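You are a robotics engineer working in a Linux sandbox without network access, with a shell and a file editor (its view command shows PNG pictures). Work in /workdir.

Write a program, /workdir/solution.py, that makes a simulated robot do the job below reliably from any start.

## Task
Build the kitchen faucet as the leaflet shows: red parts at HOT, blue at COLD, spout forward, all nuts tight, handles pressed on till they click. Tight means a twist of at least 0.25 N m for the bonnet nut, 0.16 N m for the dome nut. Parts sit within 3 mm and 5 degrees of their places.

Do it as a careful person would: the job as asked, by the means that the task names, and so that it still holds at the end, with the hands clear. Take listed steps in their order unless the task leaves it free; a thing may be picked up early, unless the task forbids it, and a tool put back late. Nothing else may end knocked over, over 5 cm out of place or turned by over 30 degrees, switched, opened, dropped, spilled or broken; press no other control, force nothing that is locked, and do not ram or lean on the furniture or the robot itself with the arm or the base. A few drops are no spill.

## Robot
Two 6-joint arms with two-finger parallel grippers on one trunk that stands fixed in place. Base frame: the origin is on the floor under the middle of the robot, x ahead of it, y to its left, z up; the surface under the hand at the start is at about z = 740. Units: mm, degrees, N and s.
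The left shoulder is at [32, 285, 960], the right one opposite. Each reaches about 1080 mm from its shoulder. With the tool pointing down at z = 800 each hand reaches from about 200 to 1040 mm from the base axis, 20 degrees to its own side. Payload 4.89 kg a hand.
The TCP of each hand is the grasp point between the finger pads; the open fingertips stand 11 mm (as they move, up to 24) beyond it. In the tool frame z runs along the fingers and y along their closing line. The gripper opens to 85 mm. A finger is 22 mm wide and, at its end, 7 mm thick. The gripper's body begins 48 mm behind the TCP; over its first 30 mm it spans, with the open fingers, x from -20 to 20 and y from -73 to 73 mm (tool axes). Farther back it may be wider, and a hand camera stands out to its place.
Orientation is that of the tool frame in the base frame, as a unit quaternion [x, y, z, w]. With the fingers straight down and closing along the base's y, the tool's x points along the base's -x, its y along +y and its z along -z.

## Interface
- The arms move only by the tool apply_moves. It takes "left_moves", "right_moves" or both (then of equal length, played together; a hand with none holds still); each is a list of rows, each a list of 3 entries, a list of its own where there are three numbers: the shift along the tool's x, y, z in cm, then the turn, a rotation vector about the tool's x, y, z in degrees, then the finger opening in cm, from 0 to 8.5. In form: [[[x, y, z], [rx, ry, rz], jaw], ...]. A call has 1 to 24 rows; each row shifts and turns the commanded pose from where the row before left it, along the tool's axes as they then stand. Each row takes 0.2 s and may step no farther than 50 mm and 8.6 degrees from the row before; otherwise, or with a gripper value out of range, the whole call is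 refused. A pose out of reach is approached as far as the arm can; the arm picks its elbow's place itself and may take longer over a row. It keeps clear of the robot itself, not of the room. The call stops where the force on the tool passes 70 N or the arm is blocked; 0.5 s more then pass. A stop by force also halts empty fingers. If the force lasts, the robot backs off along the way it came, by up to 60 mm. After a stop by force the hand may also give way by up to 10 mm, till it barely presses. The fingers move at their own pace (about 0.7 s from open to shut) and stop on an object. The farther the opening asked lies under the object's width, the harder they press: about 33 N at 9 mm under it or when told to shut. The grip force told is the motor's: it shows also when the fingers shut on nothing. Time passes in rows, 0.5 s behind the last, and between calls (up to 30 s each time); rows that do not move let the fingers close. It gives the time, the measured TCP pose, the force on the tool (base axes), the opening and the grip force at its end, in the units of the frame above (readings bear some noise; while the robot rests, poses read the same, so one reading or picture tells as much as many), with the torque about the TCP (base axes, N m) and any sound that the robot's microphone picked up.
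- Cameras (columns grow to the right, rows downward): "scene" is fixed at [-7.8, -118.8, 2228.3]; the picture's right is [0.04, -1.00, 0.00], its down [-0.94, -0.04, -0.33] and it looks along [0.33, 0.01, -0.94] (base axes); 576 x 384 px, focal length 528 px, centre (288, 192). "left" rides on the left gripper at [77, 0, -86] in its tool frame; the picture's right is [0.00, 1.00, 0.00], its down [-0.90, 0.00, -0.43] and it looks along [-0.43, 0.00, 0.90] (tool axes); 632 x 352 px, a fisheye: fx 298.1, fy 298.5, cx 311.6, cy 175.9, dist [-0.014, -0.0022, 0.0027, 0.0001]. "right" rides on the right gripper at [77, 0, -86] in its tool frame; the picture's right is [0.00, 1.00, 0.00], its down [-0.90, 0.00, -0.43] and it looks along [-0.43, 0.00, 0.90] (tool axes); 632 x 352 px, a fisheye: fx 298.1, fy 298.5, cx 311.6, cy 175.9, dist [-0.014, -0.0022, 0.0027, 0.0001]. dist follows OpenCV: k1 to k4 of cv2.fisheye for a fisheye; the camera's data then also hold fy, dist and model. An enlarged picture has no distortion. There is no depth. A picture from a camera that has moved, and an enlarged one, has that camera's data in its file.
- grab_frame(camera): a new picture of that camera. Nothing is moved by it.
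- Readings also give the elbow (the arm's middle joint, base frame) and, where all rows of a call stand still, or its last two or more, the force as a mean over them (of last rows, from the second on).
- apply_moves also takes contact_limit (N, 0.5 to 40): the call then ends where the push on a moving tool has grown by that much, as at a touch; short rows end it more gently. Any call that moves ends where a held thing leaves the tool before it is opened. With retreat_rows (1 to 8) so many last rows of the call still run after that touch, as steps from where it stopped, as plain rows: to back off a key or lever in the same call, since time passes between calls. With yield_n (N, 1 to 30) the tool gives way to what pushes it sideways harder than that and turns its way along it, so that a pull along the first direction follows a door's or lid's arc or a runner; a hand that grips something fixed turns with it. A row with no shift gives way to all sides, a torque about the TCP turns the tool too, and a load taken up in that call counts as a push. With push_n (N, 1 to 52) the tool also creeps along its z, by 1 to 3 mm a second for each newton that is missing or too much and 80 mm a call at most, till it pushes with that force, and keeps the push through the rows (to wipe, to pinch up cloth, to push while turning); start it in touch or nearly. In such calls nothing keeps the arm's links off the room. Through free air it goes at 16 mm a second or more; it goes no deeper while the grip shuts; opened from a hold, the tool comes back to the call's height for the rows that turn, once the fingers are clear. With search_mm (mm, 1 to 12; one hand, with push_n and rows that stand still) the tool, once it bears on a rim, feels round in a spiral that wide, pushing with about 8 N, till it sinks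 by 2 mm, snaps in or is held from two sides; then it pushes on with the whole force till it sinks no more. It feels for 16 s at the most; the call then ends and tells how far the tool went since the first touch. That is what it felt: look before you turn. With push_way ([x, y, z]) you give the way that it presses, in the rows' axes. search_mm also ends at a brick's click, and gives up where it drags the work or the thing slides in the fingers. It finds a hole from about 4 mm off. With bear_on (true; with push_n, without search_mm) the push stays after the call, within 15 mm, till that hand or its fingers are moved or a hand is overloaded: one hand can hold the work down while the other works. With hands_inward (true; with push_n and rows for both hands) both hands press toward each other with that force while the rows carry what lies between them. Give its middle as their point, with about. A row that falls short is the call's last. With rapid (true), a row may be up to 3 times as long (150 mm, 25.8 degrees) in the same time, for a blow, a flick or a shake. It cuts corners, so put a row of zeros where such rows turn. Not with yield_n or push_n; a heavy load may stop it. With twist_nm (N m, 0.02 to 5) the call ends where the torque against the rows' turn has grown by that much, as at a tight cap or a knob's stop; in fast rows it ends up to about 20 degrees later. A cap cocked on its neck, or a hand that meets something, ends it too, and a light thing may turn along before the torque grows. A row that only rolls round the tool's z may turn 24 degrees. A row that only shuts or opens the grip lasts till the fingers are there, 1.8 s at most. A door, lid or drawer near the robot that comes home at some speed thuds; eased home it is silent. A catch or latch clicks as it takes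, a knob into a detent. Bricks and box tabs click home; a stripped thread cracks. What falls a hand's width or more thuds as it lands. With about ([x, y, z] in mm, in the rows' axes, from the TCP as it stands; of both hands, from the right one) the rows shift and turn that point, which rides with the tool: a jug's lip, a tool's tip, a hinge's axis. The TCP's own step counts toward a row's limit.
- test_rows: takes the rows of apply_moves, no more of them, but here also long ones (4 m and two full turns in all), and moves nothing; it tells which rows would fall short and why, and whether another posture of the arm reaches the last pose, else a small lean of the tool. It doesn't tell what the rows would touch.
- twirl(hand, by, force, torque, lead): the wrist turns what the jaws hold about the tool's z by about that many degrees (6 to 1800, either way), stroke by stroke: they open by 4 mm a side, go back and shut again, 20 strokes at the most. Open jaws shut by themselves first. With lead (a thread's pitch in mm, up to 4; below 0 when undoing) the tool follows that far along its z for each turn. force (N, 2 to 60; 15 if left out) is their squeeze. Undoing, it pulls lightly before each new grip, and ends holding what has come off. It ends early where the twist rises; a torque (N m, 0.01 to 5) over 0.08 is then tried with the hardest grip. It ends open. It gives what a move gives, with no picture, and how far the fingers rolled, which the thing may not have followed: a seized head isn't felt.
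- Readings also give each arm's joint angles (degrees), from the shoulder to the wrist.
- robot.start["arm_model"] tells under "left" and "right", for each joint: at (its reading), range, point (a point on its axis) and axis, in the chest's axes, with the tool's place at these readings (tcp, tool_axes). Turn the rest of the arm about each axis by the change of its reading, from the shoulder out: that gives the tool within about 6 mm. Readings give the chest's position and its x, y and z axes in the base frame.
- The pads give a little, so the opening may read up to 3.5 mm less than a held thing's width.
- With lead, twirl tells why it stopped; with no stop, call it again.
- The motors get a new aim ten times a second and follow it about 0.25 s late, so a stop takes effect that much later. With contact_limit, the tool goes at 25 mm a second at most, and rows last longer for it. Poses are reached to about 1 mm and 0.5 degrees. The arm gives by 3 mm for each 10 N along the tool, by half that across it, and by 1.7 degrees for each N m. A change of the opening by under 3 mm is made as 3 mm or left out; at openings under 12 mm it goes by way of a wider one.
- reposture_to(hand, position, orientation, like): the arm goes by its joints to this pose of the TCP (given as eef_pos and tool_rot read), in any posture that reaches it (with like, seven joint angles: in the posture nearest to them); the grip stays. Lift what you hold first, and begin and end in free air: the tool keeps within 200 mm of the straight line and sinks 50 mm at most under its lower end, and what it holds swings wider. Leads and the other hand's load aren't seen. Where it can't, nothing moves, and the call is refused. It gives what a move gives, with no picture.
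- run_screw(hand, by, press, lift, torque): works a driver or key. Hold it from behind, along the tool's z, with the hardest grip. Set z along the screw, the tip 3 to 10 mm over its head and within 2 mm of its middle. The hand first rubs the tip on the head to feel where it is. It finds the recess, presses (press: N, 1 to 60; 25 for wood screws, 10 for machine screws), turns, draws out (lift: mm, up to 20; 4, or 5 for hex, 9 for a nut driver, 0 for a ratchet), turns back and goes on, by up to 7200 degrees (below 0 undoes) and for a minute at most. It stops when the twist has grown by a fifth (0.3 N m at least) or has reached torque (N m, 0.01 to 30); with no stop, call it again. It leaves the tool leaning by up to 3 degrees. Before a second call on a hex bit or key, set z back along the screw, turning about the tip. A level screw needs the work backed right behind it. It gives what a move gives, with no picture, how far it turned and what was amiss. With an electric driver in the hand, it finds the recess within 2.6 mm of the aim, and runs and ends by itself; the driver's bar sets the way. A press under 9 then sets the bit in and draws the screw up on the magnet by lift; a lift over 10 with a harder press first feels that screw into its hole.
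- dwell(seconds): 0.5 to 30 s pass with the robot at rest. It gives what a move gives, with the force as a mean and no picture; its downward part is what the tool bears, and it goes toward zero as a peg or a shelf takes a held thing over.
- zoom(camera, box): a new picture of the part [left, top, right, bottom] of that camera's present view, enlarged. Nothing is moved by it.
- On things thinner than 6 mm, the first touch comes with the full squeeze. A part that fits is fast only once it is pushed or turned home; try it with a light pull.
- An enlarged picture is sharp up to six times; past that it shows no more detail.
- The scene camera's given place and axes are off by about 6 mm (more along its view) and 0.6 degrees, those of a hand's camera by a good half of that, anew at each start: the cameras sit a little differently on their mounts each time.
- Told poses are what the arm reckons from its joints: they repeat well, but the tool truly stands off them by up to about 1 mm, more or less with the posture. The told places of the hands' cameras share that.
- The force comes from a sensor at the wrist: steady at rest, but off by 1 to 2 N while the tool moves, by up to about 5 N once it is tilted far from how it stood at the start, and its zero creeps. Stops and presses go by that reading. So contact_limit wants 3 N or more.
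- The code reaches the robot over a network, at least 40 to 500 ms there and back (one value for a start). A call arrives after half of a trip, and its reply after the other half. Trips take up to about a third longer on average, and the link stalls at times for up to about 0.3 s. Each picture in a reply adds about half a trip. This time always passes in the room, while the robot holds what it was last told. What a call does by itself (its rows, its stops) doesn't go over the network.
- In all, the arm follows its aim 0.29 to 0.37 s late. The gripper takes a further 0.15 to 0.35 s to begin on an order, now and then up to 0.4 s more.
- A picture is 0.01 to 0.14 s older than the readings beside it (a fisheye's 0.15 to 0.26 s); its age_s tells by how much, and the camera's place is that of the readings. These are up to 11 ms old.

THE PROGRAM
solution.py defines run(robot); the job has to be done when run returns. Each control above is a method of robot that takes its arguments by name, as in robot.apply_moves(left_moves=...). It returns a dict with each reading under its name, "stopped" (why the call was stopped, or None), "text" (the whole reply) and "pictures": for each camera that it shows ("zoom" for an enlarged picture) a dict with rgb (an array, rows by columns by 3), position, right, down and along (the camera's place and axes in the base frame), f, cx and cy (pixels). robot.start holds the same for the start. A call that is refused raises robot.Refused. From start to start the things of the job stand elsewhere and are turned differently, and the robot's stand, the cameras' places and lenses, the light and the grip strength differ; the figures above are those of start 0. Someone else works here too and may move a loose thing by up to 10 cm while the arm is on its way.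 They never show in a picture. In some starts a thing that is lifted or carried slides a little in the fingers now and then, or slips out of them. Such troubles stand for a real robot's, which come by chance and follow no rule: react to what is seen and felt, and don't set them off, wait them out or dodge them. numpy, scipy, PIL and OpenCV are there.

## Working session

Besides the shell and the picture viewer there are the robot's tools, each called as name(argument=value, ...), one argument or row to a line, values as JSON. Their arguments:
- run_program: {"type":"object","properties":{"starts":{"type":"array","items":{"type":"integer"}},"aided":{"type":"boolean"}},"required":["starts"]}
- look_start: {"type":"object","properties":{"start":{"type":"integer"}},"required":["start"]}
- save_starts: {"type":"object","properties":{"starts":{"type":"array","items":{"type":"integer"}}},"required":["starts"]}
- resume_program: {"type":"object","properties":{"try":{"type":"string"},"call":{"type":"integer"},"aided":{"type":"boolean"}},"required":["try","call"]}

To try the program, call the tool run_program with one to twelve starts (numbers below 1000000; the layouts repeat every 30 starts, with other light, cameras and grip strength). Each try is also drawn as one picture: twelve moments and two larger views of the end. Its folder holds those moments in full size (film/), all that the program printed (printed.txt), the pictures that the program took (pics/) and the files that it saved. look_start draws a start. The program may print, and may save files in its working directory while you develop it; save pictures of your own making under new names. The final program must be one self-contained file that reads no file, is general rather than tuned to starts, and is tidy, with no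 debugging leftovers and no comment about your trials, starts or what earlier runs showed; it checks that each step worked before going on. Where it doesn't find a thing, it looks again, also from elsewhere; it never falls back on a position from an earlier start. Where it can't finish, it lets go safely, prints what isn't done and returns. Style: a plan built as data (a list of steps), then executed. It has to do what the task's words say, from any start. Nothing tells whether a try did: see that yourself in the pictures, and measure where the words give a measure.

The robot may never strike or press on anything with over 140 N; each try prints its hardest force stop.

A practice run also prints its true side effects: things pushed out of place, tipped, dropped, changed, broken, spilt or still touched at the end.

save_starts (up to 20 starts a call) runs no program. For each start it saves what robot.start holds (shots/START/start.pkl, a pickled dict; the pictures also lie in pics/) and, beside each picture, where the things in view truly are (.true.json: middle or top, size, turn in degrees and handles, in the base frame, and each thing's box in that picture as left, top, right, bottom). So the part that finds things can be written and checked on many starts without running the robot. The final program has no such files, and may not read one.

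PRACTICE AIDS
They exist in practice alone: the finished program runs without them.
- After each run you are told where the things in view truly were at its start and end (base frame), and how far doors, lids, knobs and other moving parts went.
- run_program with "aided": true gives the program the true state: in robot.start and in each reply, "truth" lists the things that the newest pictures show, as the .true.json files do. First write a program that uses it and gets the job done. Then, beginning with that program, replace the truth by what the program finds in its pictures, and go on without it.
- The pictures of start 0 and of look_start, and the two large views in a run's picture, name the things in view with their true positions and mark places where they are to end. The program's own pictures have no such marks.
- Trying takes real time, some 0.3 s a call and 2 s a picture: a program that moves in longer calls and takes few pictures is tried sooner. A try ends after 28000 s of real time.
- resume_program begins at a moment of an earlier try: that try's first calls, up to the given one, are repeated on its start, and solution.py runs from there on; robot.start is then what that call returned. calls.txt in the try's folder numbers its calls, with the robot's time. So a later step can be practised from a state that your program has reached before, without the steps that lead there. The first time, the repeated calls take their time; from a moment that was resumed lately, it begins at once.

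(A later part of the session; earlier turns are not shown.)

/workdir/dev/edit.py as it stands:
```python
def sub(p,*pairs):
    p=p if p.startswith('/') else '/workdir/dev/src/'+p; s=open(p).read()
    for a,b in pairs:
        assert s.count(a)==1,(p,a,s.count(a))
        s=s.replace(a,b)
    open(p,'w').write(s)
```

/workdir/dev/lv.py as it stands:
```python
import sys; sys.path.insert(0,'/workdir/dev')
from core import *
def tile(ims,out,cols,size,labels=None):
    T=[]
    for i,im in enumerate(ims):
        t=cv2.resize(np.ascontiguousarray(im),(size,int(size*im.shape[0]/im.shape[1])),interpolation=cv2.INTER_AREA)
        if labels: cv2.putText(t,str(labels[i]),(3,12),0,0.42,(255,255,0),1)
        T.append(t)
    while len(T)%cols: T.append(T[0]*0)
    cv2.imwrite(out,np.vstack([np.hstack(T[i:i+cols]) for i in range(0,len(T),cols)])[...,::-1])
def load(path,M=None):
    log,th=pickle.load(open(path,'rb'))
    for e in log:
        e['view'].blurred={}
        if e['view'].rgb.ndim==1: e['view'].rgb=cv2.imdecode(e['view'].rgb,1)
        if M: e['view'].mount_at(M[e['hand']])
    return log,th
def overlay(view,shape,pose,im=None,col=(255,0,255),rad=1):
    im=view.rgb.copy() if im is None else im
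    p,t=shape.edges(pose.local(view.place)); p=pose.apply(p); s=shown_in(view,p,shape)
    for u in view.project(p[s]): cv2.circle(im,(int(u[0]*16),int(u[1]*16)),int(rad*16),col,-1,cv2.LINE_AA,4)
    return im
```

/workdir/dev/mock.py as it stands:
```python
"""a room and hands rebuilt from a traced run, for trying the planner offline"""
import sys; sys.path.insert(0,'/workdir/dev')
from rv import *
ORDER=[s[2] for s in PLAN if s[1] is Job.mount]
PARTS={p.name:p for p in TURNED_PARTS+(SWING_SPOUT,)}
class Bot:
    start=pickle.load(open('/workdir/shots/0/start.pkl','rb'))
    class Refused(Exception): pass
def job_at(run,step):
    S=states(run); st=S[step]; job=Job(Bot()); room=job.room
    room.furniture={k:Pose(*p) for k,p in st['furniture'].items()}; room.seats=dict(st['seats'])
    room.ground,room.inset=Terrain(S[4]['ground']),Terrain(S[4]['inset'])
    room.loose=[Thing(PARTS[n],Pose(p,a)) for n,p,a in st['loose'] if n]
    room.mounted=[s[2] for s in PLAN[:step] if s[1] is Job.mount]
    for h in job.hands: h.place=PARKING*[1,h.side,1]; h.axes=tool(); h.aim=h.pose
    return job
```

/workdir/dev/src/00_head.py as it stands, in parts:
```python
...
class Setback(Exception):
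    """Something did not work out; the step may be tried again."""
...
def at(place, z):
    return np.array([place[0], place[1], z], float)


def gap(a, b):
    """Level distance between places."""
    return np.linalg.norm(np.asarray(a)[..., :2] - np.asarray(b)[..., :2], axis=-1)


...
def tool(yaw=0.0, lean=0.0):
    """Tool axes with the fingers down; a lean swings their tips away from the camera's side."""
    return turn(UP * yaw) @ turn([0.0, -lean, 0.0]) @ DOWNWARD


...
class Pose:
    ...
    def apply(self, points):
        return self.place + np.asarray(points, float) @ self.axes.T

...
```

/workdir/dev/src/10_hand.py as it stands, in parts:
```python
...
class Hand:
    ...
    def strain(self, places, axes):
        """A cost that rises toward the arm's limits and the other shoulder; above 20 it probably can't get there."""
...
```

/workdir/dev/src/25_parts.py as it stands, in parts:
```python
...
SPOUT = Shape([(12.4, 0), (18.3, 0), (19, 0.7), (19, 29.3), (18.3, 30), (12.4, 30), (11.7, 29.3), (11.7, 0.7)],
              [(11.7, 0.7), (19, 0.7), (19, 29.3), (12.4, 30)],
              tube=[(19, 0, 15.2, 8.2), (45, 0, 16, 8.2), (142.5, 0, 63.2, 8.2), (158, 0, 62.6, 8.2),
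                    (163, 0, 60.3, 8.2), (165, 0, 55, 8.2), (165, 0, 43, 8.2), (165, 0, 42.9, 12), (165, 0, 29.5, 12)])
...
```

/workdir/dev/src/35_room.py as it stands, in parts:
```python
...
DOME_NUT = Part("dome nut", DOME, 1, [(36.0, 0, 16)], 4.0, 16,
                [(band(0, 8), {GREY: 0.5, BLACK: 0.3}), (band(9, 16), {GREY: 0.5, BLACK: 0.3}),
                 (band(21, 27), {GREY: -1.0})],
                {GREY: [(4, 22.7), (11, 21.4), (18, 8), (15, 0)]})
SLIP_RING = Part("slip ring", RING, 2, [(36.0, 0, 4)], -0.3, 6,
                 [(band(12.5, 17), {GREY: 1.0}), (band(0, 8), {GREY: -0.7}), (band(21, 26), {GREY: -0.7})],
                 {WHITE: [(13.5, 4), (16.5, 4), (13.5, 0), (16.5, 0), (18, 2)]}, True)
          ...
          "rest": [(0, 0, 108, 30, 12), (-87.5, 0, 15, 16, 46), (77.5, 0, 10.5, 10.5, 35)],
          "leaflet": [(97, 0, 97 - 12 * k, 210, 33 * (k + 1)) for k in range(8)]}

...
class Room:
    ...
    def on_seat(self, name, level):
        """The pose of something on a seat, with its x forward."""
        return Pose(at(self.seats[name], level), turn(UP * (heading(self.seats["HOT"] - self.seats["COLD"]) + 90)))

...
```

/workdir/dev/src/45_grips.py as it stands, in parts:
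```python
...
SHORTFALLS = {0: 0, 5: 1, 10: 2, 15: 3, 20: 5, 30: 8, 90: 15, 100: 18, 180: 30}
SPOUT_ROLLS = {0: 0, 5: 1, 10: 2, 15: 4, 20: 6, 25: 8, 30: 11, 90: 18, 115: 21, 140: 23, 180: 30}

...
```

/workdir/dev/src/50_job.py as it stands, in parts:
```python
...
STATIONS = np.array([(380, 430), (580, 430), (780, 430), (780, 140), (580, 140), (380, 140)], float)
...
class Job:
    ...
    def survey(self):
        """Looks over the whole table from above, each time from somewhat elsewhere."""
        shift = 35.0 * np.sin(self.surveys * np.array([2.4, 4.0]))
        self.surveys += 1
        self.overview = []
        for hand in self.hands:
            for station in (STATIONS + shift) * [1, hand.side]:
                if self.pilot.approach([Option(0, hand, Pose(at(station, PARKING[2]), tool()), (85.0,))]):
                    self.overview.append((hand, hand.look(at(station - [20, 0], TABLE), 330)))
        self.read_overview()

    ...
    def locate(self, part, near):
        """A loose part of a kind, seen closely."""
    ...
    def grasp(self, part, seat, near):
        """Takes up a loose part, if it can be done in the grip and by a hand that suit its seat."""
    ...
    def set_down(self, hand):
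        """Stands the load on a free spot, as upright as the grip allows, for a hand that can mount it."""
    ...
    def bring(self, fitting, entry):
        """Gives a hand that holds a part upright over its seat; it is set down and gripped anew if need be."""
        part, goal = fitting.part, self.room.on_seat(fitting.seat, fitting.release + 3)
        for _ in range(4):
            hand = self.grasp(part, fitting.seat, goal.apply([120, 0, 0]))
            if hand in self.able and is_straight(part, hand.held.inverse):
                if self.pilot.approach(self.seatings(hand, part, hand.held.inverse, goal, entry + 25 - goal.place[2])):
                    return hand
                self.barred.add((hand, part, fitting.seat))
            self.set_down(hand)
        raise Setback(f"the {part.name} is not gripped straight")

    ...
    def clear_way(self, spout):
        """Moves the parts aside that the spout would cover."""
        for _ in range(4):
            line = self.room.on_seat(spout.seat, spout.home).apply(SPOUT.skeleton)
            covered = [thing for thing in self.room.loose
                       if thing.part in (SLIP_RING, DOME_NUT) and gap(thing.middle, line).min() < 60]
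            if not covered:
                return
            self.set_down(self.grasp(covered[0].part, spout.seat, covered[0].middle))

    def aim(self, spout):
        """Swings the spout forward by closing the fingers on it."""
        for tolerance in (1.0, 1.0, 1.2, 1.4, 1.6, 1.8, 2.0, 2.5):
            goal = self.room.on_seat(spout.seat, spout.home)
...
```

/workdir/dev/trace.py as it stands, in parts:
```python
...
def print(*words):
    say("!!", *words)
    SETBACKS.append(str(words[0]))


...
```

```bash
cd /workdir; ls runs | tail -12; cat dev/t_ch.py; cat dev/lg.sh; cat dev/build.py
```

```text
034_start29
034_start50
034_start51
034_start54
035_start80
035_start81
035_start83
035_start84
035_start85
035_start86
035_start88
035_start89
"""t_ch.py RUN CALL STEP: the chart of the survey that ended at a call"""
import sys; sys.path.insert(0,'/workdir/dev')
from mock import *
np.set_printoptions(precision=1,suppress=True,linewidth=200)
def survey_at(run,call):
    S=shots(run); ks=[k for k,s in enumerate(S) if s['call']<=call][-12:]
    return ks,Chart([view(run,k) for k in ks])
if __name__=='__main__':
    run,call,step=sys.argv[1],int(sys.argv[2]),int(sys.argv[3])
    ks,C=survey_at(run,call); j=job_at(run,step); j.room.read_furniture(C); j.room.read_parts(C)
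    print(ks,[(t.part and t.part.name,t.pose.place) for t in j.room.loose])
    grid=level_grid([600,0],500,898,2.5,TABLE+6)
    col=C.colours(grid)
    img=np.dstack([col[...,GREY],col[...,GREEN],col[...,BLACK]+0.5*col[...,WOOD]+col[...,BLUE]])
    img=(np.clip(img,0,1)*255).astype(np.uint8)
    ok=(j.room.inset.under(grid)>14).astype(np.uint8)
    img[cv2.morphologyEx(ok,cv2.MORPH_GRADIENT,np.ones((3,3)))>0]=255
    top=img[::-1,::-1]
    p=np.array([float(a) for a in sys.argv[4:7]])
    V=sorted(C.views,key=lambda v:gap(v.place,p))[:3]
    crops=[cv2.resize(cv2.getRectSubPix(v.rgb,(160,160),tuple(map(float,v.project(p)))),(240,240)) for v in V]
    Image.fromarray(np.vstack([top[:,:719],np.hstack(crops)[:,:719]])).save('/tmp/ch.png')
#!/bin/bash
# lg.sh RUN FROM_CALL TO_CALL
grep -v 'test:\|sits?\|   fit\|fixture' /workdir/runs/$1/log.txt | awk -v a=$2 -v b=$3 'match($0,/ c[0-9]+\]/){c=substr($0,RSTART+2,RLENGTH-3)+0; if(c>=a&&c<=b)print}' | sed -E 's/chart .*\| /chart /; s/^\[[0-9]+s /[/; s/\. +/ /g; s/ +/ /g' | cut -c1-${4:-150}
import glob, sys
text = "".join(open(f).read() for f in sorted(glob.glob("/workdir/dev/src/*.py")))
for extra in sys.argv[1:]:
    text += f"\n{extra}\n" if "=" in extra else open(f"/workdir/dev/{extra}.py").read()
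compile(text, "solution.py", "exec")
open("/workdir/solution.py", "w").write(text)
print(len(text.splitlines()), "lines")
```

```bash
cd /workdir; cat dev/rv.py | head -50; grep -n '!!' runs/035_start89/log.txt | cut -c1-160 | tail -12; grep -n '!!' runs/035_start81/log.txt | cut -c1-160 | head -12; sed -n '1,3p' runs/035_start81/moves.txt | cut -c1-300
```

```text
"""views of a traced run"""
import sys, json; sys.path.insert(0,'/workdir/dev')
from lv import *
from PIL import Image
import functools, glob
@functools.cache
def shots(run): return pickle.load(open(f'/workdir/runs/{run}/shots.pkl','rb'))
def states(run):
    out=[]
    with open(f'/workdir/runs/{run}/states.pkl','rb') as f:
        while True:
            try: out.append(pickle.load(f))
            except EOFError: return out
@functools.cache
def files(run): return sorted((f[:-5] for f in glob.glob(f'/workdir/runs/{run}/pics/*_zoom.json')),key=lambda f:int(f.split('/')[-1].split('_')[0]))
def view(run,k):
    s=shots(run)[k]; p=files(run)[k]
    d=json.load(open(p+'.json')); d['rgb']=np.array(Image.open(p+'.png').convert('RGB'))
    v=View(d,s['opening'],s['mount']); v.info=s; v.tag=k
    return v
def sheet(items,out,cols=4,size=380):
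    tile([view(r,k).rgb for r,k in items],out,cols,size,[f'{r[-2:]} v{k}' for r,k in items])
69:[383s c226] !! mount the bonnet nut at HOT: the bonnet nut slipped out of the left hand
155:[1263s c576] !! mount the bonnet nut at COLD: no bonnet nut is found
226:[2027s c888] !! mount the bonnet nut at COLD: no bonnet nut is found
297:[2798s c1207] !! mount the bonnet nut at COLD: no bonnet nut is found
358:[3472s c1500] !! mount the bonnet nut at COLD: no bonnet nut is found
419:[4143s c1793] !! mount the bonnet nut at COLD: no bonnet nut is found
484:[4828s c2096] !! mount the bonnet nut at COLD: no bonnet nut is found
545:[5453s c2385] !! mount the bonnet nut at COLD: no bonnet nut is found
606:[6067s c2672] !! mount the bonnet nut at COLD: no bonnet nut is found
675:[6761s c2985] !! mount the bonnet nut at COLD: no bonnet nut is found
676:[6782s c2992] !! Not done: mount the bonnet nut at COLD; tighten the bonnet nut at COLD; mount the valve cover at HOT; mount the valve cover at COLD; mount 
16:[186s c103] !! mount the seat washer at HOT: the seat washer slipped out of the right hand
41:[401s c240] !! mount the seat washer at COLD: the fingers do not hold the seat washer
67:[623s c381] !! mount the hot cartridge at HOT: the hot cartridge slipped out of the right hand
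93:[788s c483] !! mount the cold cartridge at COLD: the cold cartridge slipped out of the right hand
109:[943s c567] !! mount the cold cartridge at COLD: the cold cartridge is no longer where it was seen
249:[1727s c950] !! mount the slip ring at POST: the slip ring slipped out of the left hand
287:[1992s c1087] !! mount the swing spout at POST: the swing spout slipped out of the right hand
372:[2606s c1361] !! The faucet is built.
1 3.6 right 13 aim [ 380. -520. 1080.] off [0.3 0.6 0.2] jaw 85.0 85.2 F [0.1, 0.0, -0.2] 0.1  
3 7.8 left 15 aim [ 380.  430. 1080.] off [0.3 0.  0.6] jaw 85.0 85.2 F [0.5, -0.3, 0.5] 0.1  
4 view 0 left place [ 380.6  430.4 1080.6] aim [ 380.3  430.  1080.6]
```

View /tmp/ch.png

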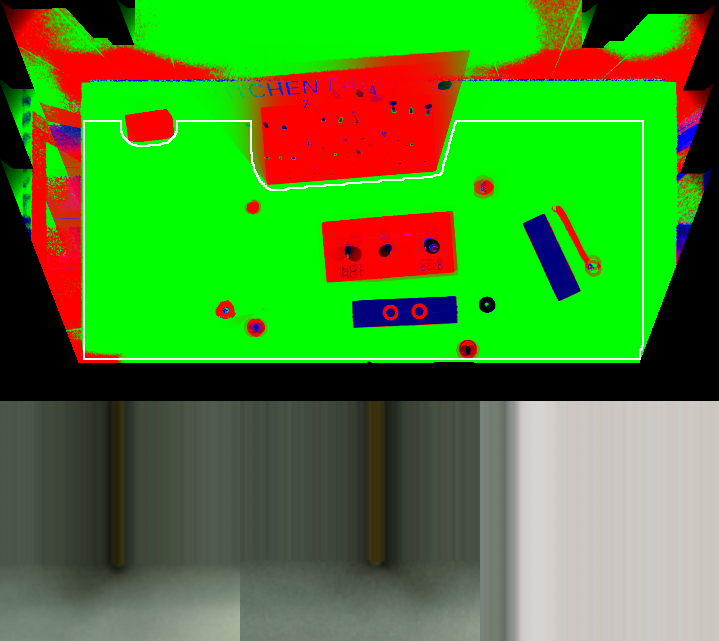

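```bash
cd /workdir; ls shots | head -40 | tr '\n' ' '; ls shots/0 shots/0/pics 2>/dev/null; python3 - <<'E'
import json,glob,numpy as np
from PIL import Image
import cv2
ims=[]
for s in (0,29,20,24):
    f=glob.glob(f'shots/{s}/pics/*scene.png')
    if not f: continue
    d=json.load(open(f[0][:-4]+'.json')); im=np.array(Image.open(f[0]).convert('RGB'))
    xs=np.arange(1000,-100,-3.0); ys=np.arange(800,-800,-3.0)
    X,Y=np.meshgrid(xs,ys,indexing='ij'); P=np.stack([X,Y,np.full_like(X,740)],-1)-d['position']
    u=P@np.array(d['right']); v=P@np.array(d['down']); w=P@np.array(d['along'])
    o=cv2.remap(im,(d['cx']+d['f']*u/w).astype(np.float32),(d['cy']+d['f']*v/w).astype(np.float32),cv2.INTER_LINEAR)
    for x in (100,200,300): o[int((1000-x)/3),::4]=255
    ims.append(o)
Image.fromarray(np.vstack([np.hstack(ims[:2]),np.hstack(ims[2:4])])).save('/tmp/t.png')
E
grep -n "^23[5-9] \|^24[01] " runs/035_start81/moves.txt | cut -c1-220
```

```text
0 1 10 11 12 13 14 15 16 17 18 19 2 3 32 36 37 38 4 5 6 7 8 9 shots/0:
pics
start.pkl

shots/0/pics:
000_left.json
000_left.png
000_left.true.json
000_right.json
000_right.png
000_right.true.json
000_scene.json
000_scene.png
000_scene.true.json
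168:236 394.2 right 5 aim [450.   44.5 842.2] off [ 0.6 -0.1 -0.2] jaw 33.4 33.3 F [-0.3, 0.1, -0.1] 0.0  
169:237 view 73 right place [450.2  44.7 842.1] aim [450.4  44.4 842.1]
170:238 398.5 right 14 aim [450.   44.6 802.4] off [-0.1  0.1  0.9] jaw 33.4 33.3 F [-0.3, 0.2, -0.2] 0.0 {'contact_limit': 6.0} 
171:239 399.8 right 1 aim [450.   44.6 802.6] off [0.3 0.6 2.1] jaw 15.4 19.2 F [-1.9, 1.3, 4.6] 0.7  stopped in row 1 (right hand): the force on the tool passed its limit 
172:240 401.0 right 1 aim [450.1  44.8 803.2] off [-0.1 -0.2  0.7] jaw 26.4 26.4 F [-0.3, 0.0, -0.4] 0.1  
173:241 402.1 left 1 aim [ 379.5  519.9 1081. ] off [ 0.1  0.  -0.1] jaw 85.0 85.2 F [0.6, -0.7, -0.1] 0.0  Traceback (most recent call last):
  File "<stdin>", line 15, in <module>
    return _nx.concatenate(arrs, 1, dtype=dtype, casting=casting)
           ~~~~~~~~~~~~~~~^^^^^^^^^^^^^^^^^^^^^^^^^^^^^^^^^^^^^^^
ValueError: need at least one array to concatenate
```

View /tmp/t.png

```text
The path /tmp/t.png does not exist. Please provide a valid path.
```

```bash
cd /workdir; python3 - <<'E'
import json,glob,numpy as np
from PIL import Image
import cv2
ims=[]
for s in (0,5,11,17):
    f=glob.glob(f'shots/{s}/pics/*scene.png')
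    d=json.load(open(f[0][:-4]+'.json')); im=np.array(Image.open(f[0]).convert('RGB'))
    xs=np.arange(1000,-100,-3.0); ys=np.arange(800,-800,-3.0)
    X,Y=np.meshgrid(xs,ys,indexing='ij'); P=np.stack([X,Y,np.full_like(X,740)],-1)-d['position']
    u=P@np.array(d['right']); v=P@np.array(d['down']); w=P@np.array(d['along'])
    o=cv2.remap(im,(d['cx']+d['f']*u/w).astype(np.float32),(d['cy']+d['f']*v/w).astype(np.float32),cv2.INTER_LINEAR)
    for x in (100,200,300): o[int((1000-x)/3),::4]=255
    ims.append(o)
Image.fromarray(np.vstack([np.hstack(ims[:2]),np.hstack(ims[2:4])])).save('/tmp/t.png')
E
dev/lg.sh 035_start81 200 241 200
```

```text
[c228] chart swing_spout[ 742 -421.]0.85 hot_handle[ 310 -414.]1.18 cold_handle[352 176.]1.18 bonnet_nut[452 208.]0.99 bonnet_nut[ 472 -306.]0.97 hot_cartridge[ 400 -388.]1.15 cold_cartridge[546 184.]
[c234] inspect [454 44.5 775.5] tilt 0.0 m 0.96 true [455.0, 45.0, 779.0] tilt 0 
[c237] last [454.2 44.6 775.5] tilt 0.0 m 0.95 moved 0.2 v73 
[c238] straddle right [454 44.6 775.7] tilt 0.0 m 0.95 tool [449.9 44.7 803.3] yaw 0 tilt 0 jaw 33 v73 
[c239] stop: apply_moves stopped in row 1 (right hand): the force on the tool passed its limit at 70 N (the readings are from after the stop); the commanded pose is now the measured one
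[c240] !! mount the seat washer at COLD: the fingers do not hold the seat washer
```

View /tmp/t.png

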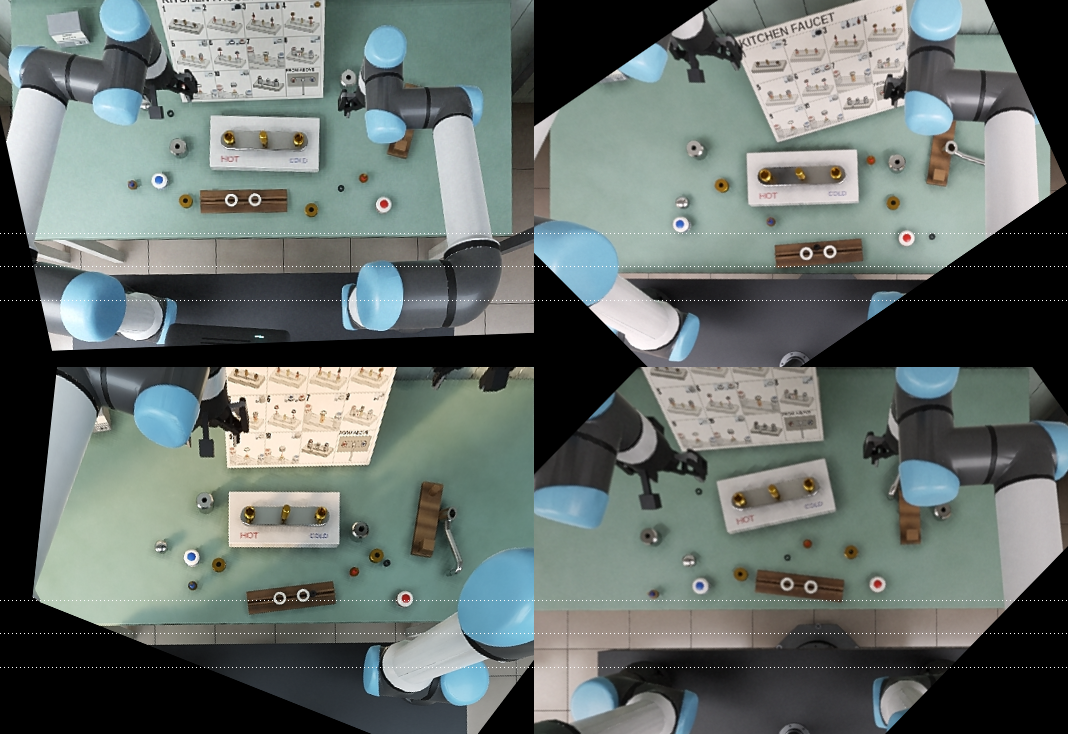

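```bash
cd /workdir; rm -rf /tmp/src_bak12; cp -r dev/src /tmp/src_bak12; python3 - <<'E'
import sys; sys.path.insert(0,'dev')
from edit import sub
sub('45_grips.py',("25: 8, 30: 11, 90: 18","25: 8, 90: 18"))
sub('35_room.py',('[(97, 0, 97 - 12 * k, 210, 33 * (k + 1)) for k in range(8)]','[(97, 0, 97 - 4 * k, 210, 11 * (k + 2)) for k in range(23)]'))
sub('50_job.py',("shift = 35.0 * np.sin(self.surveys * np.array([2.4, 4.0]))","shift = [45 * (np.cos(2.4 * self.surveys) - 1), 35 * np.sin(4.0 * self.surveys)]"),
('''        for _ in range(4):
            line = self.room.on_seat(spout.seat, spout.home).apply(SPOUT.skeleton)
            covered = [thing for thing in self.room.loose
                       if thing.part in (SLIP_RING, DOME_NUT) and gap(thing.middle, line).min() < 60]
            if not covered:
                return
            self.set_down(self.grasp(covered[0].part, spout.seat, covered[0].middle))
''','''        line = self.room.on_seat(spout.seat, spout.home).apply(SPOUT.skeleton)
        for part in (SLIP_RING, DOME_NUT):
            for _ in range(3):
                thing = self.locate(part, line[0])[0]
                if gap(thing.middle, line).min() > 50:
                    break
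                self.set_down(self.grasp(part, spout.seat, thing.middle))
            else:
                raise Setback(f"the {part.name} stays in the spout's way")
'''))
E
cat dev/mock.py | head -40; python3 - <<'E'
import sys; sys.path.insert(0,'/workdir/dev')
from mock import *
j=job_at('035_start89',8)
for n in range(1,8):
    shift=[45*(np.cos(2.4*n)-1),35*np.sin(4.0*n)]
    print(np.round(shift),[[round(float(h.strain(at(s,1080),tool())),1) for s in (STATIONS+shift)*[1,h.side]] for h in j.hands])
E
```

```text
"""a room and hands rebuilt from a traced run, for trying the planner offline"""
import sys; sys.path.insert(0,'/workdir/dev')
from rv import *
ORDER=[s[2] for s in PLAN if s[1] is Job.mount]
PARTS={p.name:p for p in TURNED_PARTS+(SWING_SPOUT,)}
class Bot:
    start=pickle.load(open('/workdir/shots/0/start.pkl','rb'))
    class Refused(Exception): pass
def job_at(run,step):
    S=states(run); st=S[step]; job=Job(Bot()); room=job.room
    room.furniture={k:Pose(*p) for k,p in st['furniture'].items()}; room.seats=dict(st['seats'])
    room.ground,room.inset=Terrain(S[4]['ground']),Terrain(S[4]['inset'])
    room.loose=[Thing(PARTS[n],Pose(p,a)) for n,p,a in st['loose'] if n]
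    room.mounted=[s[2] for s in PLAN[:step] if s[1] is Job.mount]
    for h in job.hands: h.place=PARKING*[1,h.side,1]; h.axes=tool(); h.aim=h.pose
    return job
[-78. -26.] [[0.0, 0.0, 0.0, 0.0, 0.0, 0.0], [0.0, 0.0, 0.0, 0.0, 0.0, 0.0]]
[-41.  35.] [[0.0, 0.0, 0.0, 0.0, 0.0, 0.0], [0.0, 0.0, 0.0, 0.0, 0.0, 0.0]]
[-18. -19.] [[0.0, 0.0, 0.0, 0.0, 0.0, 0.0], [0.0, 0.0, 0.0, 0.0, 0.0, 0.0]]
[-89. -10.] [[0.6, 0.0, 0.0, 0.0, 0.0, 0.0], [0.6, 0.0, 0.0, 0.0, 0.0, 0.0]]
[-7. 32.] [[0.0, 0.0, 0.0, 0.0, 0.0, 0.0], [0.0, 0.0, 0.0, 0.0, 0.0, 0.0]]
[-57. -32.] [[0.0, 0.0, 0.0, 0.0, 0.0, 0.0], [0.0, 0.0, 0.0, 0.0, 0.0, 0.0]]
[-66.   9.] [[0.0, 0.0, 0.0, 0.0, 0.0, 0.0], [0.0, 0.0, 0.0, 0.0, 0.0, 0.0]]
```

```bash
cd /workdir; python3 - <<'E'
import sys; sys.path.insert(0,'dev')
from edit import sub
sub('50_job.py',("line).min() > 50:","line).min() > 60:"))
E
python3 dev/build.py trace; cat dev/trace.py | head -70; awk 'length>120' dev/src/*.py | wc -l
```

```text
2109 lines


# ---------------------------------------------------------------- development trace
import os, pickle, resource, time, traceback
np.set_printoptions(precision=1, suppress=True, linewidth=250)
NOW = {"t": 0.0, "calls": 0, "truth": {}, "pics": 0}
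SHOTS, RESUME, STOP = [], None, 99


LOG, MOVES = open("log.txt", "w"), open("moves.txt", "w")
_print, SETBACKS = print, []


def say(*words):
    _print(f"[{NOW['t']:.0f}s c{NOW['calls']}]", *words, flush=True, file=LOG)


def print(*words):
    say("!!", *words)
    SETBACKS.append(str(words[0]))


def show(p):
    return f"{p.place} tilt {p.tilt:.1f} m {p.match:.2f}"


def true_near(name, place):
    ts = NOW["truth"].get(name, [])
    if not ts:
        return ""
    t = min(ts, key=lambda t: gap(t["centre"], place))
    return f"true {t['centre']} tilt {t['tilt']}"


class Traced:
    def __init__(self, robot):
        self.robot, self.start, self.Refused = robot, robot.start, robot.Refused

    def __getattr__(self, name):
        def call(**kw):
            NOW["calls"] += 1
            try:
                r = getattr(self.robot, name)(**kw)
            except self.robot.Refused as e:
                say("REFUSED", name, str(e)[:200]); raise
            NOW["t"] = r.get("time_s", NOW["t"]) or NOW["t"]
            for hand in getattr(NOW.get("job"), "hands", []):
                rows = kw.get(hand.name + "_moves")
                if name == "apply_moves" and rows or name == "twirl" and kw["hand"] == hand.name:
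                    sent = hand.aim
                    for row in rows or []:
                        sent = sent.carrying(Pose(10 * np.array(row[0]), turn(row[1])))
                    _print(NOW["calls"], r["time_s"], hand.name, len(rows or []), "aim", sent.place, "off", r[hand.name + "_eef_pos"] - sent.place,
                           "jaw", round(hand.jaw, 1), r[hand.name + "_opening"], "F", r[hand.name + "_wrist_force"], r[hand.name + "_grasp_force"],
                           {k: v for k, v in kw.items() if "moves" not in k} or "", (r["stopped"] or "")[:70], file=MOVES, flush=True)
            if r.get("truth"):
                seen = {}
                for t in r["truth"]:
                    seen.setdefault(t["name"], []).append(t)
                NOW["truth"].update(seen)
            if name == "test_rows" and "fall short" in r["text"]:
                say("   test:", r["text"][:170])
            elif name == "twirl" or r.get("stopped") and "force on the tool changed" not in r["stopped"]:
                say("   stop:", name, str(r["stopped"])[:170], *[l for l in r["text"].split("\n") if l.startswith(("fingers rolled", "strokes"))])
            for line in r["text"].split("\n"):
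                if line.startswith("heard"):
                    say("   ", line)
            return r
        return call

0
```

```bash
cd /workdir; cat dev/src/20_shapes.py dev/src/25_parts.py dev/src/30_calib.py
```

```text
# ---------------------------------------------------------------- shapes and their fit to pictures

def directions(count):
    """Unit vectors spread evenly over the sphere, from the top down."""
    z, angles = np.linspace(1, -1, count), 2.39996 * np.arange(count)
    return np.stack([np.sqrt(1 - z ** 2) * np.cos(angles), np.sqrt(1 - z ** 2) * np.sin(angles), z], -1)


class Shape:
    """A turned part.

    outline: its section as (radius, height), from the foot outward and up.
    circles: the sharp edges and colour borders that show in pictures.
    tube: points (x, y, z, radius) along a pipe that is joined to it; the core is the shape without it.
    blur: how far its edges may show off their places, as they do on a pipe that mirrors what is round it.
    """
    GRAIN = 0.1
    DEPTHS = np.concatenate([np.geomspace(0.4, 8, 10), np.arange(10.5, 60, 2.7)])

    def __init__(self, outline, circles, tube=(), spacing=2.0):
        self.outline = np.array(outline, float)
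        self.circles, self.spacing = circles, spacing
        self.radius, self.height = self.outline.max(0)
        section = np.zeros((int(self.height / self.GRAIN) + 3, int(self.radius / self.GRAIN) + 3), np.uint8)
        cv2.fillPoly(section, [np.round(self.outline / self.GRAIN + [0, 1]).astype(np.int32)], 1)
        self.section = cv2.erode(section, np.ones((5, 5))) > 0
        self.tube = np.array(tube, float).reshape(-1, 4)
        self.core, self.blur = (Shape(outline, circles), 1.2) if tube else (self, 0.0)
        self.skeleton = np.vstack([[0, 0, self.height / 2], subdivided(self.tube, 8.0)[:, :3]])
        self.middle = (self.skeleton.min(0) + self.skeleton.max(0)) / 2
        self.size = float(np.linalg.norm(self.surface(3.0) - self.middle, axis=-1).max())

    @functools.cache
    def surface(self, step):
        """Points all over the shape, about a step apart."""
        def turned(section):
            return circle_points(subdivided(np.array(section), step), int(2 * np.pi * np.max(section, 0)[0] / step))

        return np.vstack([turned([*self.outline, self.outline[0]])] + [
            a[:3] + turned([(a[3], 0), (b[3], np.linalg.norm((b - a)[:3]))]) @ swing(UP, (b - a)[:3]).T
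            for a, b in zip(self.tube, self.tube[1:])])

    def contains(self, points):
        rows = np.clip(points[..., 2] / self.GRAIN + 1, 0, self.section.shape[0] - 1).astype(int)
        columns = np.hypot(points[..., 0], points[..., 1]) / self.GRAIN
        inside = self.section[rows, np.minimum(columns, self.section.shape[1] - 1).astype(int)]
        for a, b in zip(self.tube, self.tube[1:]):
            share = np.clip((points - a[:3]) @ (b - a)[:3] / np.sum((b - a)[:3] ** 2), 0, 1)[..., None]
            nearest = a + share * (b - a)
            inside |= np.linalg.norm(points - nearest[..., :3], axis=-1) < nearest[..., 3] - 0.7
        return inside

    def hides(self, points, eye):
        sight = points[:, None] + unit(eye - points)[:, None] * self.DEPTHS[:, None]
        return self.contains(sight).any(1)

    def edges(self, eye):
        """Points and tangents of the edges that show from a place, all in the shape's axes."""
        points = [circle_points([(r, z)], max(16, int(2 * np.pi * r / self.spacing))) for r, z in self.circles]
        tangents = [unit(np.cross(UP, circle)) for circle in points]
        walls = [(np.array([0, 0, a[1], a[0]]), np.array([0, 0, b[1], b[0]]))
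                 for a, b in zip(self.outline, self.outline[1:]) if b[1] - a[1] > 2.5 and a[0] == b[0]]
        for a, b in walls + list(zip(self.tube, self.tube[1:])):
            along = unit((b - a)[:3])
            count = max(1, int(np.linalg.norm((b - a)[:3]) / self.spacing))
            core = a + (b - a) * ((np.arange(count) + 0.5) / count)[:, None]
            toward = eye - core[0, :3]
            toward -= along * (toward @ along)
            sine = core[:, 3:] / max(np.linalg.norm(toward), 1e-6)
            if sine.max() < 0.9:
                for way in (1, -1):
                    outward = sine * unit(toward) + way * np.sqrt(1 - sine ** 2) * np.cross(along, unit(toward))
                    points.append(core[:, :3] + core[:, 3:] * outward)
                    tangents.append(np.tile(along, (count, 1)))
        points, tangents = np.concatenate(points), np.concatenate(tangents)
        shown = ~self.hides(points, eye)
        return points[shown], tangents[shown]


def finger_boxes(opening):
    """The gripper as boxes (low corner, high corner) in the tool's axes."""
    tip, half = tip_length(opening), opening / 2
    right = [([-11.5, half, tip - 40], [11.5, half + 7.5, tip]),
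             ([-11.5, half + 7, tip - 45], [11.5, half + 15.5, tip - 7]),
             ([-19.5, half + 4, -60], [19.5, min(half + 30, 73), tip - 36])]
    left = [([a[0], -b[1], a[2]], [b[0], -a[1], b[2]]) for a, b in right]
    return np.array(right + left + [([-38, -64, -110], [30, 64, -50])])


def shown_in(view, points, shape, margin=1.0):
    """Which points of a shape lie in the picture, and neither behind the gripper nor behind another thing."""
    pixels = view.project(points)
    shown = np.all((pixels > 3) & (pixels < np.array(view.rgb.shape[1::-1]) - 4), axis=-1)
    eye = (view.place - view.tool_place) @ view.tool_axes
    rays = (points - view.place) @ view.tool_axes
    rays = np.where(np.abs(rays) < 1e-6, 1e-6, rays)
    for low, high in finger_boxes(view.opening):
        a, b = (low - margin - eye) / rays, (high + margin - eye) / rays
        enter, leave = np.minimum(a, b).max(-1), np.maximum(a, b).min(-1)
        shown &= ~((enter < leave) & (enter < 1) & (leave > 0))
    for screen in view.screens:
        if screen.shape.core is not shape.core:
            shown &= ~screen.shape.core.hides(screen.pose.local(points), screen.pose.local(view.place))
    return shown


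def shown_edges(shape, pose, view):
    points, tangents = shape.edges(pose.local(view.place))
    points, tangents = pose.apply(points), tangents @ pose.axes.T
    shown = shown_in(view, points, shape)
    return points[shown], tangents[shown]


def edge_strength(change, grain):
    change = np.maximum(change - 1.5 * grain, 0)
    return change / (change + 0.3)


def edge_profiles(shape, pose, views, offsets):
    """Edge strength across every shown edge point, and how each point moves with a twist of the pose."""
    strengths, slopes = [], []
    step = offsets[1] - offsets[0]
    for view in views:
        points, tangents = shown_edges(shape, pose, view)
        if not len(points):
            continue
        across = unit(np.cross(tangents, points - view.place))
        pixel = np.linalg.norm(pose.place - view.place) / view.focal
        image, grain = view.smoothed(0.8 * step / pixel)
        lines = points[:, None] + across[:, None] * offsets[:, None]
        colours = sum(sample(image, view.project(lines + shift * pixel * tangents[:, None]))
                      for shift in (-5.0, -2.5, 0.0, 2.5, 5.0)) / 5
        change = np.linalg.norm(np.gradient(colours, axis=1), axis=-1)
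        strengths.append(edge_strength(change * max(1.0, pixel / step), grain * max(1.0, step / pixel)))
        slopes.append(np.hstack([across, np.cross(points - pose.place, across)]))
    if not strengths:
        return np.zeros((1, len(offsets))), np.zeros((1, 6))
    return np.concatenate(strengths), np.concatenate(slopes)


@functools.lru_cache(4)
def edge_maps(view, shrink):
    """Edge strength in eight directions over a shrunk picture; smooth shading counts for nothing."""
    image, grain = view.smoothed(0.8 * shrink)
    down, right = np.gradient(cv2.resize(image, None, fx=1 / shrink, fy=1 / shrink), axis=(0, 1))
    changes = np.array([np.linalg.norm(right * np.cos(angle) + down * np.sin(angle), axis=-1)
                        for angle in np.float32(np.arange(8) * np.pi / 8)])
    strengths = edge_strength(changes - 0.5 * np.roll(changes, 4, 0), grain * shrink)
    return np.pad(strengths - ndimage.grey_opening(strengths, size=(1, 7, 7)), [(0, 0), (1, 1), (1, 1)])


def slides(shape, pose, views, count, reach, rise=0.0, ground=None):
    """The best few distinct shifts of a pose: level within reach, up or down within rise, or resting on a ground."""
    step = max(0.4, (reach + rise) / 16) if reach < 25 else 1.6
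    shifts = level_grid([0, 0], reach, reach, step, 0.0).reshape(-1, 3)
    shifts = np.vstack([shifts + UP * z for z in np.linspace(-rise, rise, 2 * int(0.4 * rise / step) + 1)])
    if ground:
        points = pose.apply(shape.surface(4.0))
        points = points[::len(points) // 100 + 1]
        shifts[:, 2] = np.max(ground.under(points + shifts[:, None]) - points[:, 2], 1)
    scores, total = np.zeros(len(shifts)), 0
    for view in views:
        points, tangents = (every[::len(every) // 150 + 1] for every in shown_edges(shape, pose, view))
        shrink = max(1, round(step * view.focal / np.linalg.norm(pose.place - view.place)))
        maps = edge_maps(view, shrink)
        ways = np.round(heading(view.project(points + tangents) - view.project(points)) / 22.5 + 4).astype(int) % 8
        pixels = (view.project(points + shifts[:, None]) + 0.5) / shrink + 1
        pixels = np.clip(pixels, 0, np.array(maps.shape[:0:-1]) - 1).astype(int)
        scores += maps[ways, pixels[..., 1], pixels[..., 0]].sum(1)
        total += len(points)
    found = []
    for _ in range(count):
        best = shifts[scores.argmax()]
        found.append(Pose(pose.place + best, pose.axes, float(scores.max()) / max(total, 1)))
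        scores[np.linalg.norm(shifts - best, axis=1) < 2.5 * step] = 0
    return found


LEVEL = np.eye(6)[:2]
SHIFT = np.eye(6)[:3]
FREE = np.eye(6)


def refine(shape, pose, views, freedom=LEVEL, windows=(1.2, 0.8, 0.5, 0.35)):
    """Draws a pose onto the nearest edges, moving it only by the twists in freedom.

    Its match is the share of the edge points that are met beyond chance, with all directions counting alike.
    """
    damping = np.diag(np.abs(freedom) @ [0.02, 0.02, 0.02, 20, 20, 20])
    pixel = min(np.linalg.norm(pose.place - view.place) / view.focal for view in views)
    for window in windows:
        window = max(window, 1.2 * pixel, shape.blur)
        offsets = np.linspace(-3 * window, 3 * window, 31)
        strengths, slopes = edge_profiles(shape, pose, views, offsets)
        peaks = strengths - ndimage.grey_opening(strengths, size=(1, 21))
        peaks *= strengths >= ndimage.maximum_filter1d(strengths, 3, axis=1)
        peaks[:, [0, -1]] = 0
        ways = np.round(heading(slopes) / 30).astype(int) % 6
        slopes, twist, rows = slopes @ freedom.T, np.zeros(len(freedom)), np.arange(len(peaks))
        for _ in range(8):
            pulls = peaks * np.exp(-0.5 * ((offsets - (slopes @ twist)[:, None]) / window) ** 2)
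            best = pulls.argmax(1)
            before, on, after = (strengths[rows, np.clip(best + k, 0, 30)] for k in (-1, 0, 1))
            fraction = 0.5 * (after - before) / np.maximum(2 * on - before - after, 1e-6)
            targets = offsets[best] + np.clip(fraction, -0.5, 0.5) * (offsets[1] - offsets[0])
            errors = targets - slopes @ twist
            weights = pulls[rows, best] / (1 + (2 * errors / window) ** 2)
            twist = np.linalg.solve(slopes.T * weights @ slopes + damping, slopes.T * weights @ targets)
        pose = pose.moved(twist @ freedom)
    met = (peaks[rows, best] > 0.2) & (np.abs(errors) < window)
    weights = 1 / np.maximum(np.bincount(ways)[ways], 4)
    pose.match = float(max(met @ weights / max(weights.sum(), 5.5) - 0.3 * shape.blur, 0) / (1 - 0.4 * shape.blur))
    return pose


def seek(shape, pose, views, reach, rise=0.0, freedom=LEVEL, windows=(1.2, 0.8, 0.5, 0.35)):
    """The best fit of a shape within reach of a pose."""
    guesses = slides(shape, pose, views, 3, reach, rise)
    return best_of(refine(shape, guess, views, freedom, windows) for guess in guesses)


# ---------------------------------------------------------------- the parts

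WASHER = Shape([(3.9, 0), (9.7, 0), (9.7, 5.9), (3.9, 5.9)], [(3.9, 0), (9.7, 0), (9.7, 5.9), (3.9, 5.9)], spacing=1.2)
CARTRIDGE = Shape(
    [(0, 0), (8.5, 0), (10, 1.5), (10, 14), (13.5, 14), (13.5, 17), (7, 17), (7, 31), (6, 32), (4, 32), (4, 43.5),
     (2.8, 45), (0, 45)],
    [(10, 1.5), (13.5, 14), (13.5, 17), (7, 17), (7, 31), (6, 32), (2.8, 45)], spacing=1.5)
BONNET = Shape([(16.6, 0), (19.5, 0), (19.5, 14), (18.5, 15), (8, 15), (8, 13.5), (15.1, 13.5), (15.1, 1.5)],
               [(19.5, 0), (19.5, 14), (18.5, 15), (8, 15), (8, 13.5), (16.6, 0), (15.1, 1.5)])
COVER = Shape(
    [(22.3, 0), (24.7, 0), (24.7, 31.5), (20.6, 35.5), (7.8, 35.5), (7.8, 31.6), (9, 30.4), (20.8, 30.4), (20.8, 1.5)],
    [(22.3, 0), (24.7, 0), (24.7, 31.5), (20.6, 35.5), (7.8, 35.5), (9, 30.4), (20.8, 1.5)])
HANDLE = Shape([(6.1, 0), (12, 0), (12, 6), (22.5, 6), (22.5, 22), (18, 26), (0, 26), (0, 13), (4.6, 13), (4.6, 1.5)],
               [(22.5, 6), (22.5, 11), (22.5, 17), (22.5, 22), (12, 26), (6.1, 0), (4.6, 1.5), (12, 0), (12, 6)])
RING = Shape([(11.7, 0), (18, 0), (18, 4), (11.7, 4)], [(11.7, 0), (18, 0), (18, 4), (11.7, 4)])
DOME = Shape([(11.2, 0), (18, 0), (18, 16), (14, 20.5), (8, 22.3), (0, 23), (0, 12), (9.7, 12), (9.7, 1.5)],
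             [(18, 0), (18, 16), (11.2, 0), (9.7, 1.5)])
SPOUT = Shape([(12.4, 0), (18.3, 0), (19, 0.7), (19, 29.3), (18.3, 30), (12.4, 30), (11.7, 29.3), (11.7, 0.7)],
              [(11.7, 0.7), (19, 0.7), (19, 29.3), (12.4, 30)],
              tube=[(19, 0, 15.2, 8.2), (45, 0, 16, 8.2), (142.5, 0, 63.2, 8.2), (158, 0, 62.6, 8.2),
                    (163, 0, 60.3, 8.2), (165, 0, 55, 8.2), (165, 0, 43, 8.2), (165, 0, 42.9, 12), (165, 0, 29.5, 12)])
VALVE = Shape([(0, 0), (14.8, 0), (14.8, 22.4), (13.5, 24), (11.8, 24), (10.6, 22.6), (10.6, 4), (0, 4)],
              [(14.8, 22.4), (13.5, 24), (11.8, 24), (10.6, 22.6)], spacing=1.5)
POST = Shape([(0, 0), (11, 0), (11, 36.5), (9.4, 37), (9.4, 46), (8, 48), (0, 48)], [(9.4, 46), (8, 48)], spacing=1.2)


# ---------------------------------------------------------------- camera calibration

BLOCK_TOP = TABLE + 36.0
LETTERS = {"HOT": [-51.0, 99.0, 0.0], "COLD": [-51.0, -99.0, 0.0]}
INKS = {"HOT": np.float32([1.0, -1.3, 0.3]), "COLD": np.float32([-1.0, 0.0, 1.0])}


def letters(view, word, place, yaw):
    """Pixels of the middles of a word's letters in reading order, or None."""
    step = 0.2
    grid = level_grid(place, 22, 52, step, BLOCK_TOP, yaw)
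    patch = sample(view.rgb, view.project(grid)).astype(np.float32)
    patch /= np.percentile(patch, 70, axis=(0, 1))
    ink = cv2.GaussianBlur(patch @ INKS[word], (0, 0), 1.0)
    ink -= np.median(ink)
    inked = (ink > 0.5 * cv2.dilate(ink, np.ones((17, 17)))) & (ink > 0.35 * np.percentile(ink, 97.5))
    count, labels, stats, middles = cv2.connectedComponentsWithStats(inked.astype(np.uint8))
    found = [k for k in range(1, count) if 25 < stats[k, cv2.CC_STAT_AREA] * step ** 2 < 200
             and 10 < stats[k, cv2.CC_STAT_HEIGHT] * step < 25]
    if len(found) != len(word):
        return None
    found.sort(key=lambda k: -middles[k, 0])
    return view.project(np.array([grid[labels == k].mean(0) for k in found]))


def solve_mount(sightings):
    """The camera's mount that makes the sightings (view, word, pixels) of the letters agree."""
    def errors(mount):
        for view, _, _ in sightings:
            view.mount_at(mount)
        places = [(word, view.on_level(pixels, BLOCK_TOP)[:, :2]) for view, word, pixels in sightings]
        return [(place - np.mean([p for w, p in places if w == word], 0)).ravel() for word, place in places]

    def misfit(mount):
        return np.concatenate(errors(mount) + [mount * [0.02, 0.02, 0.01, 0.2, 0.2, 0.2]])

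    while len(sightings) >= 6:
        mount = least_squares(misfit, least_squares(misfit, np.zeros(6)).x, loss="soft_l1", f_scale=0.2).x
        spreads = [np.sqrt(np.mean(error ** 2)) for error in errors(mount)]
        if max(spreads) < 0.5:
            return mount
        sightings = [sighting for sighting, spread in zip(sightings, spreads) if spread < max(spreads)]
    raise Setback("the letters on the body are not seen well enough")
```

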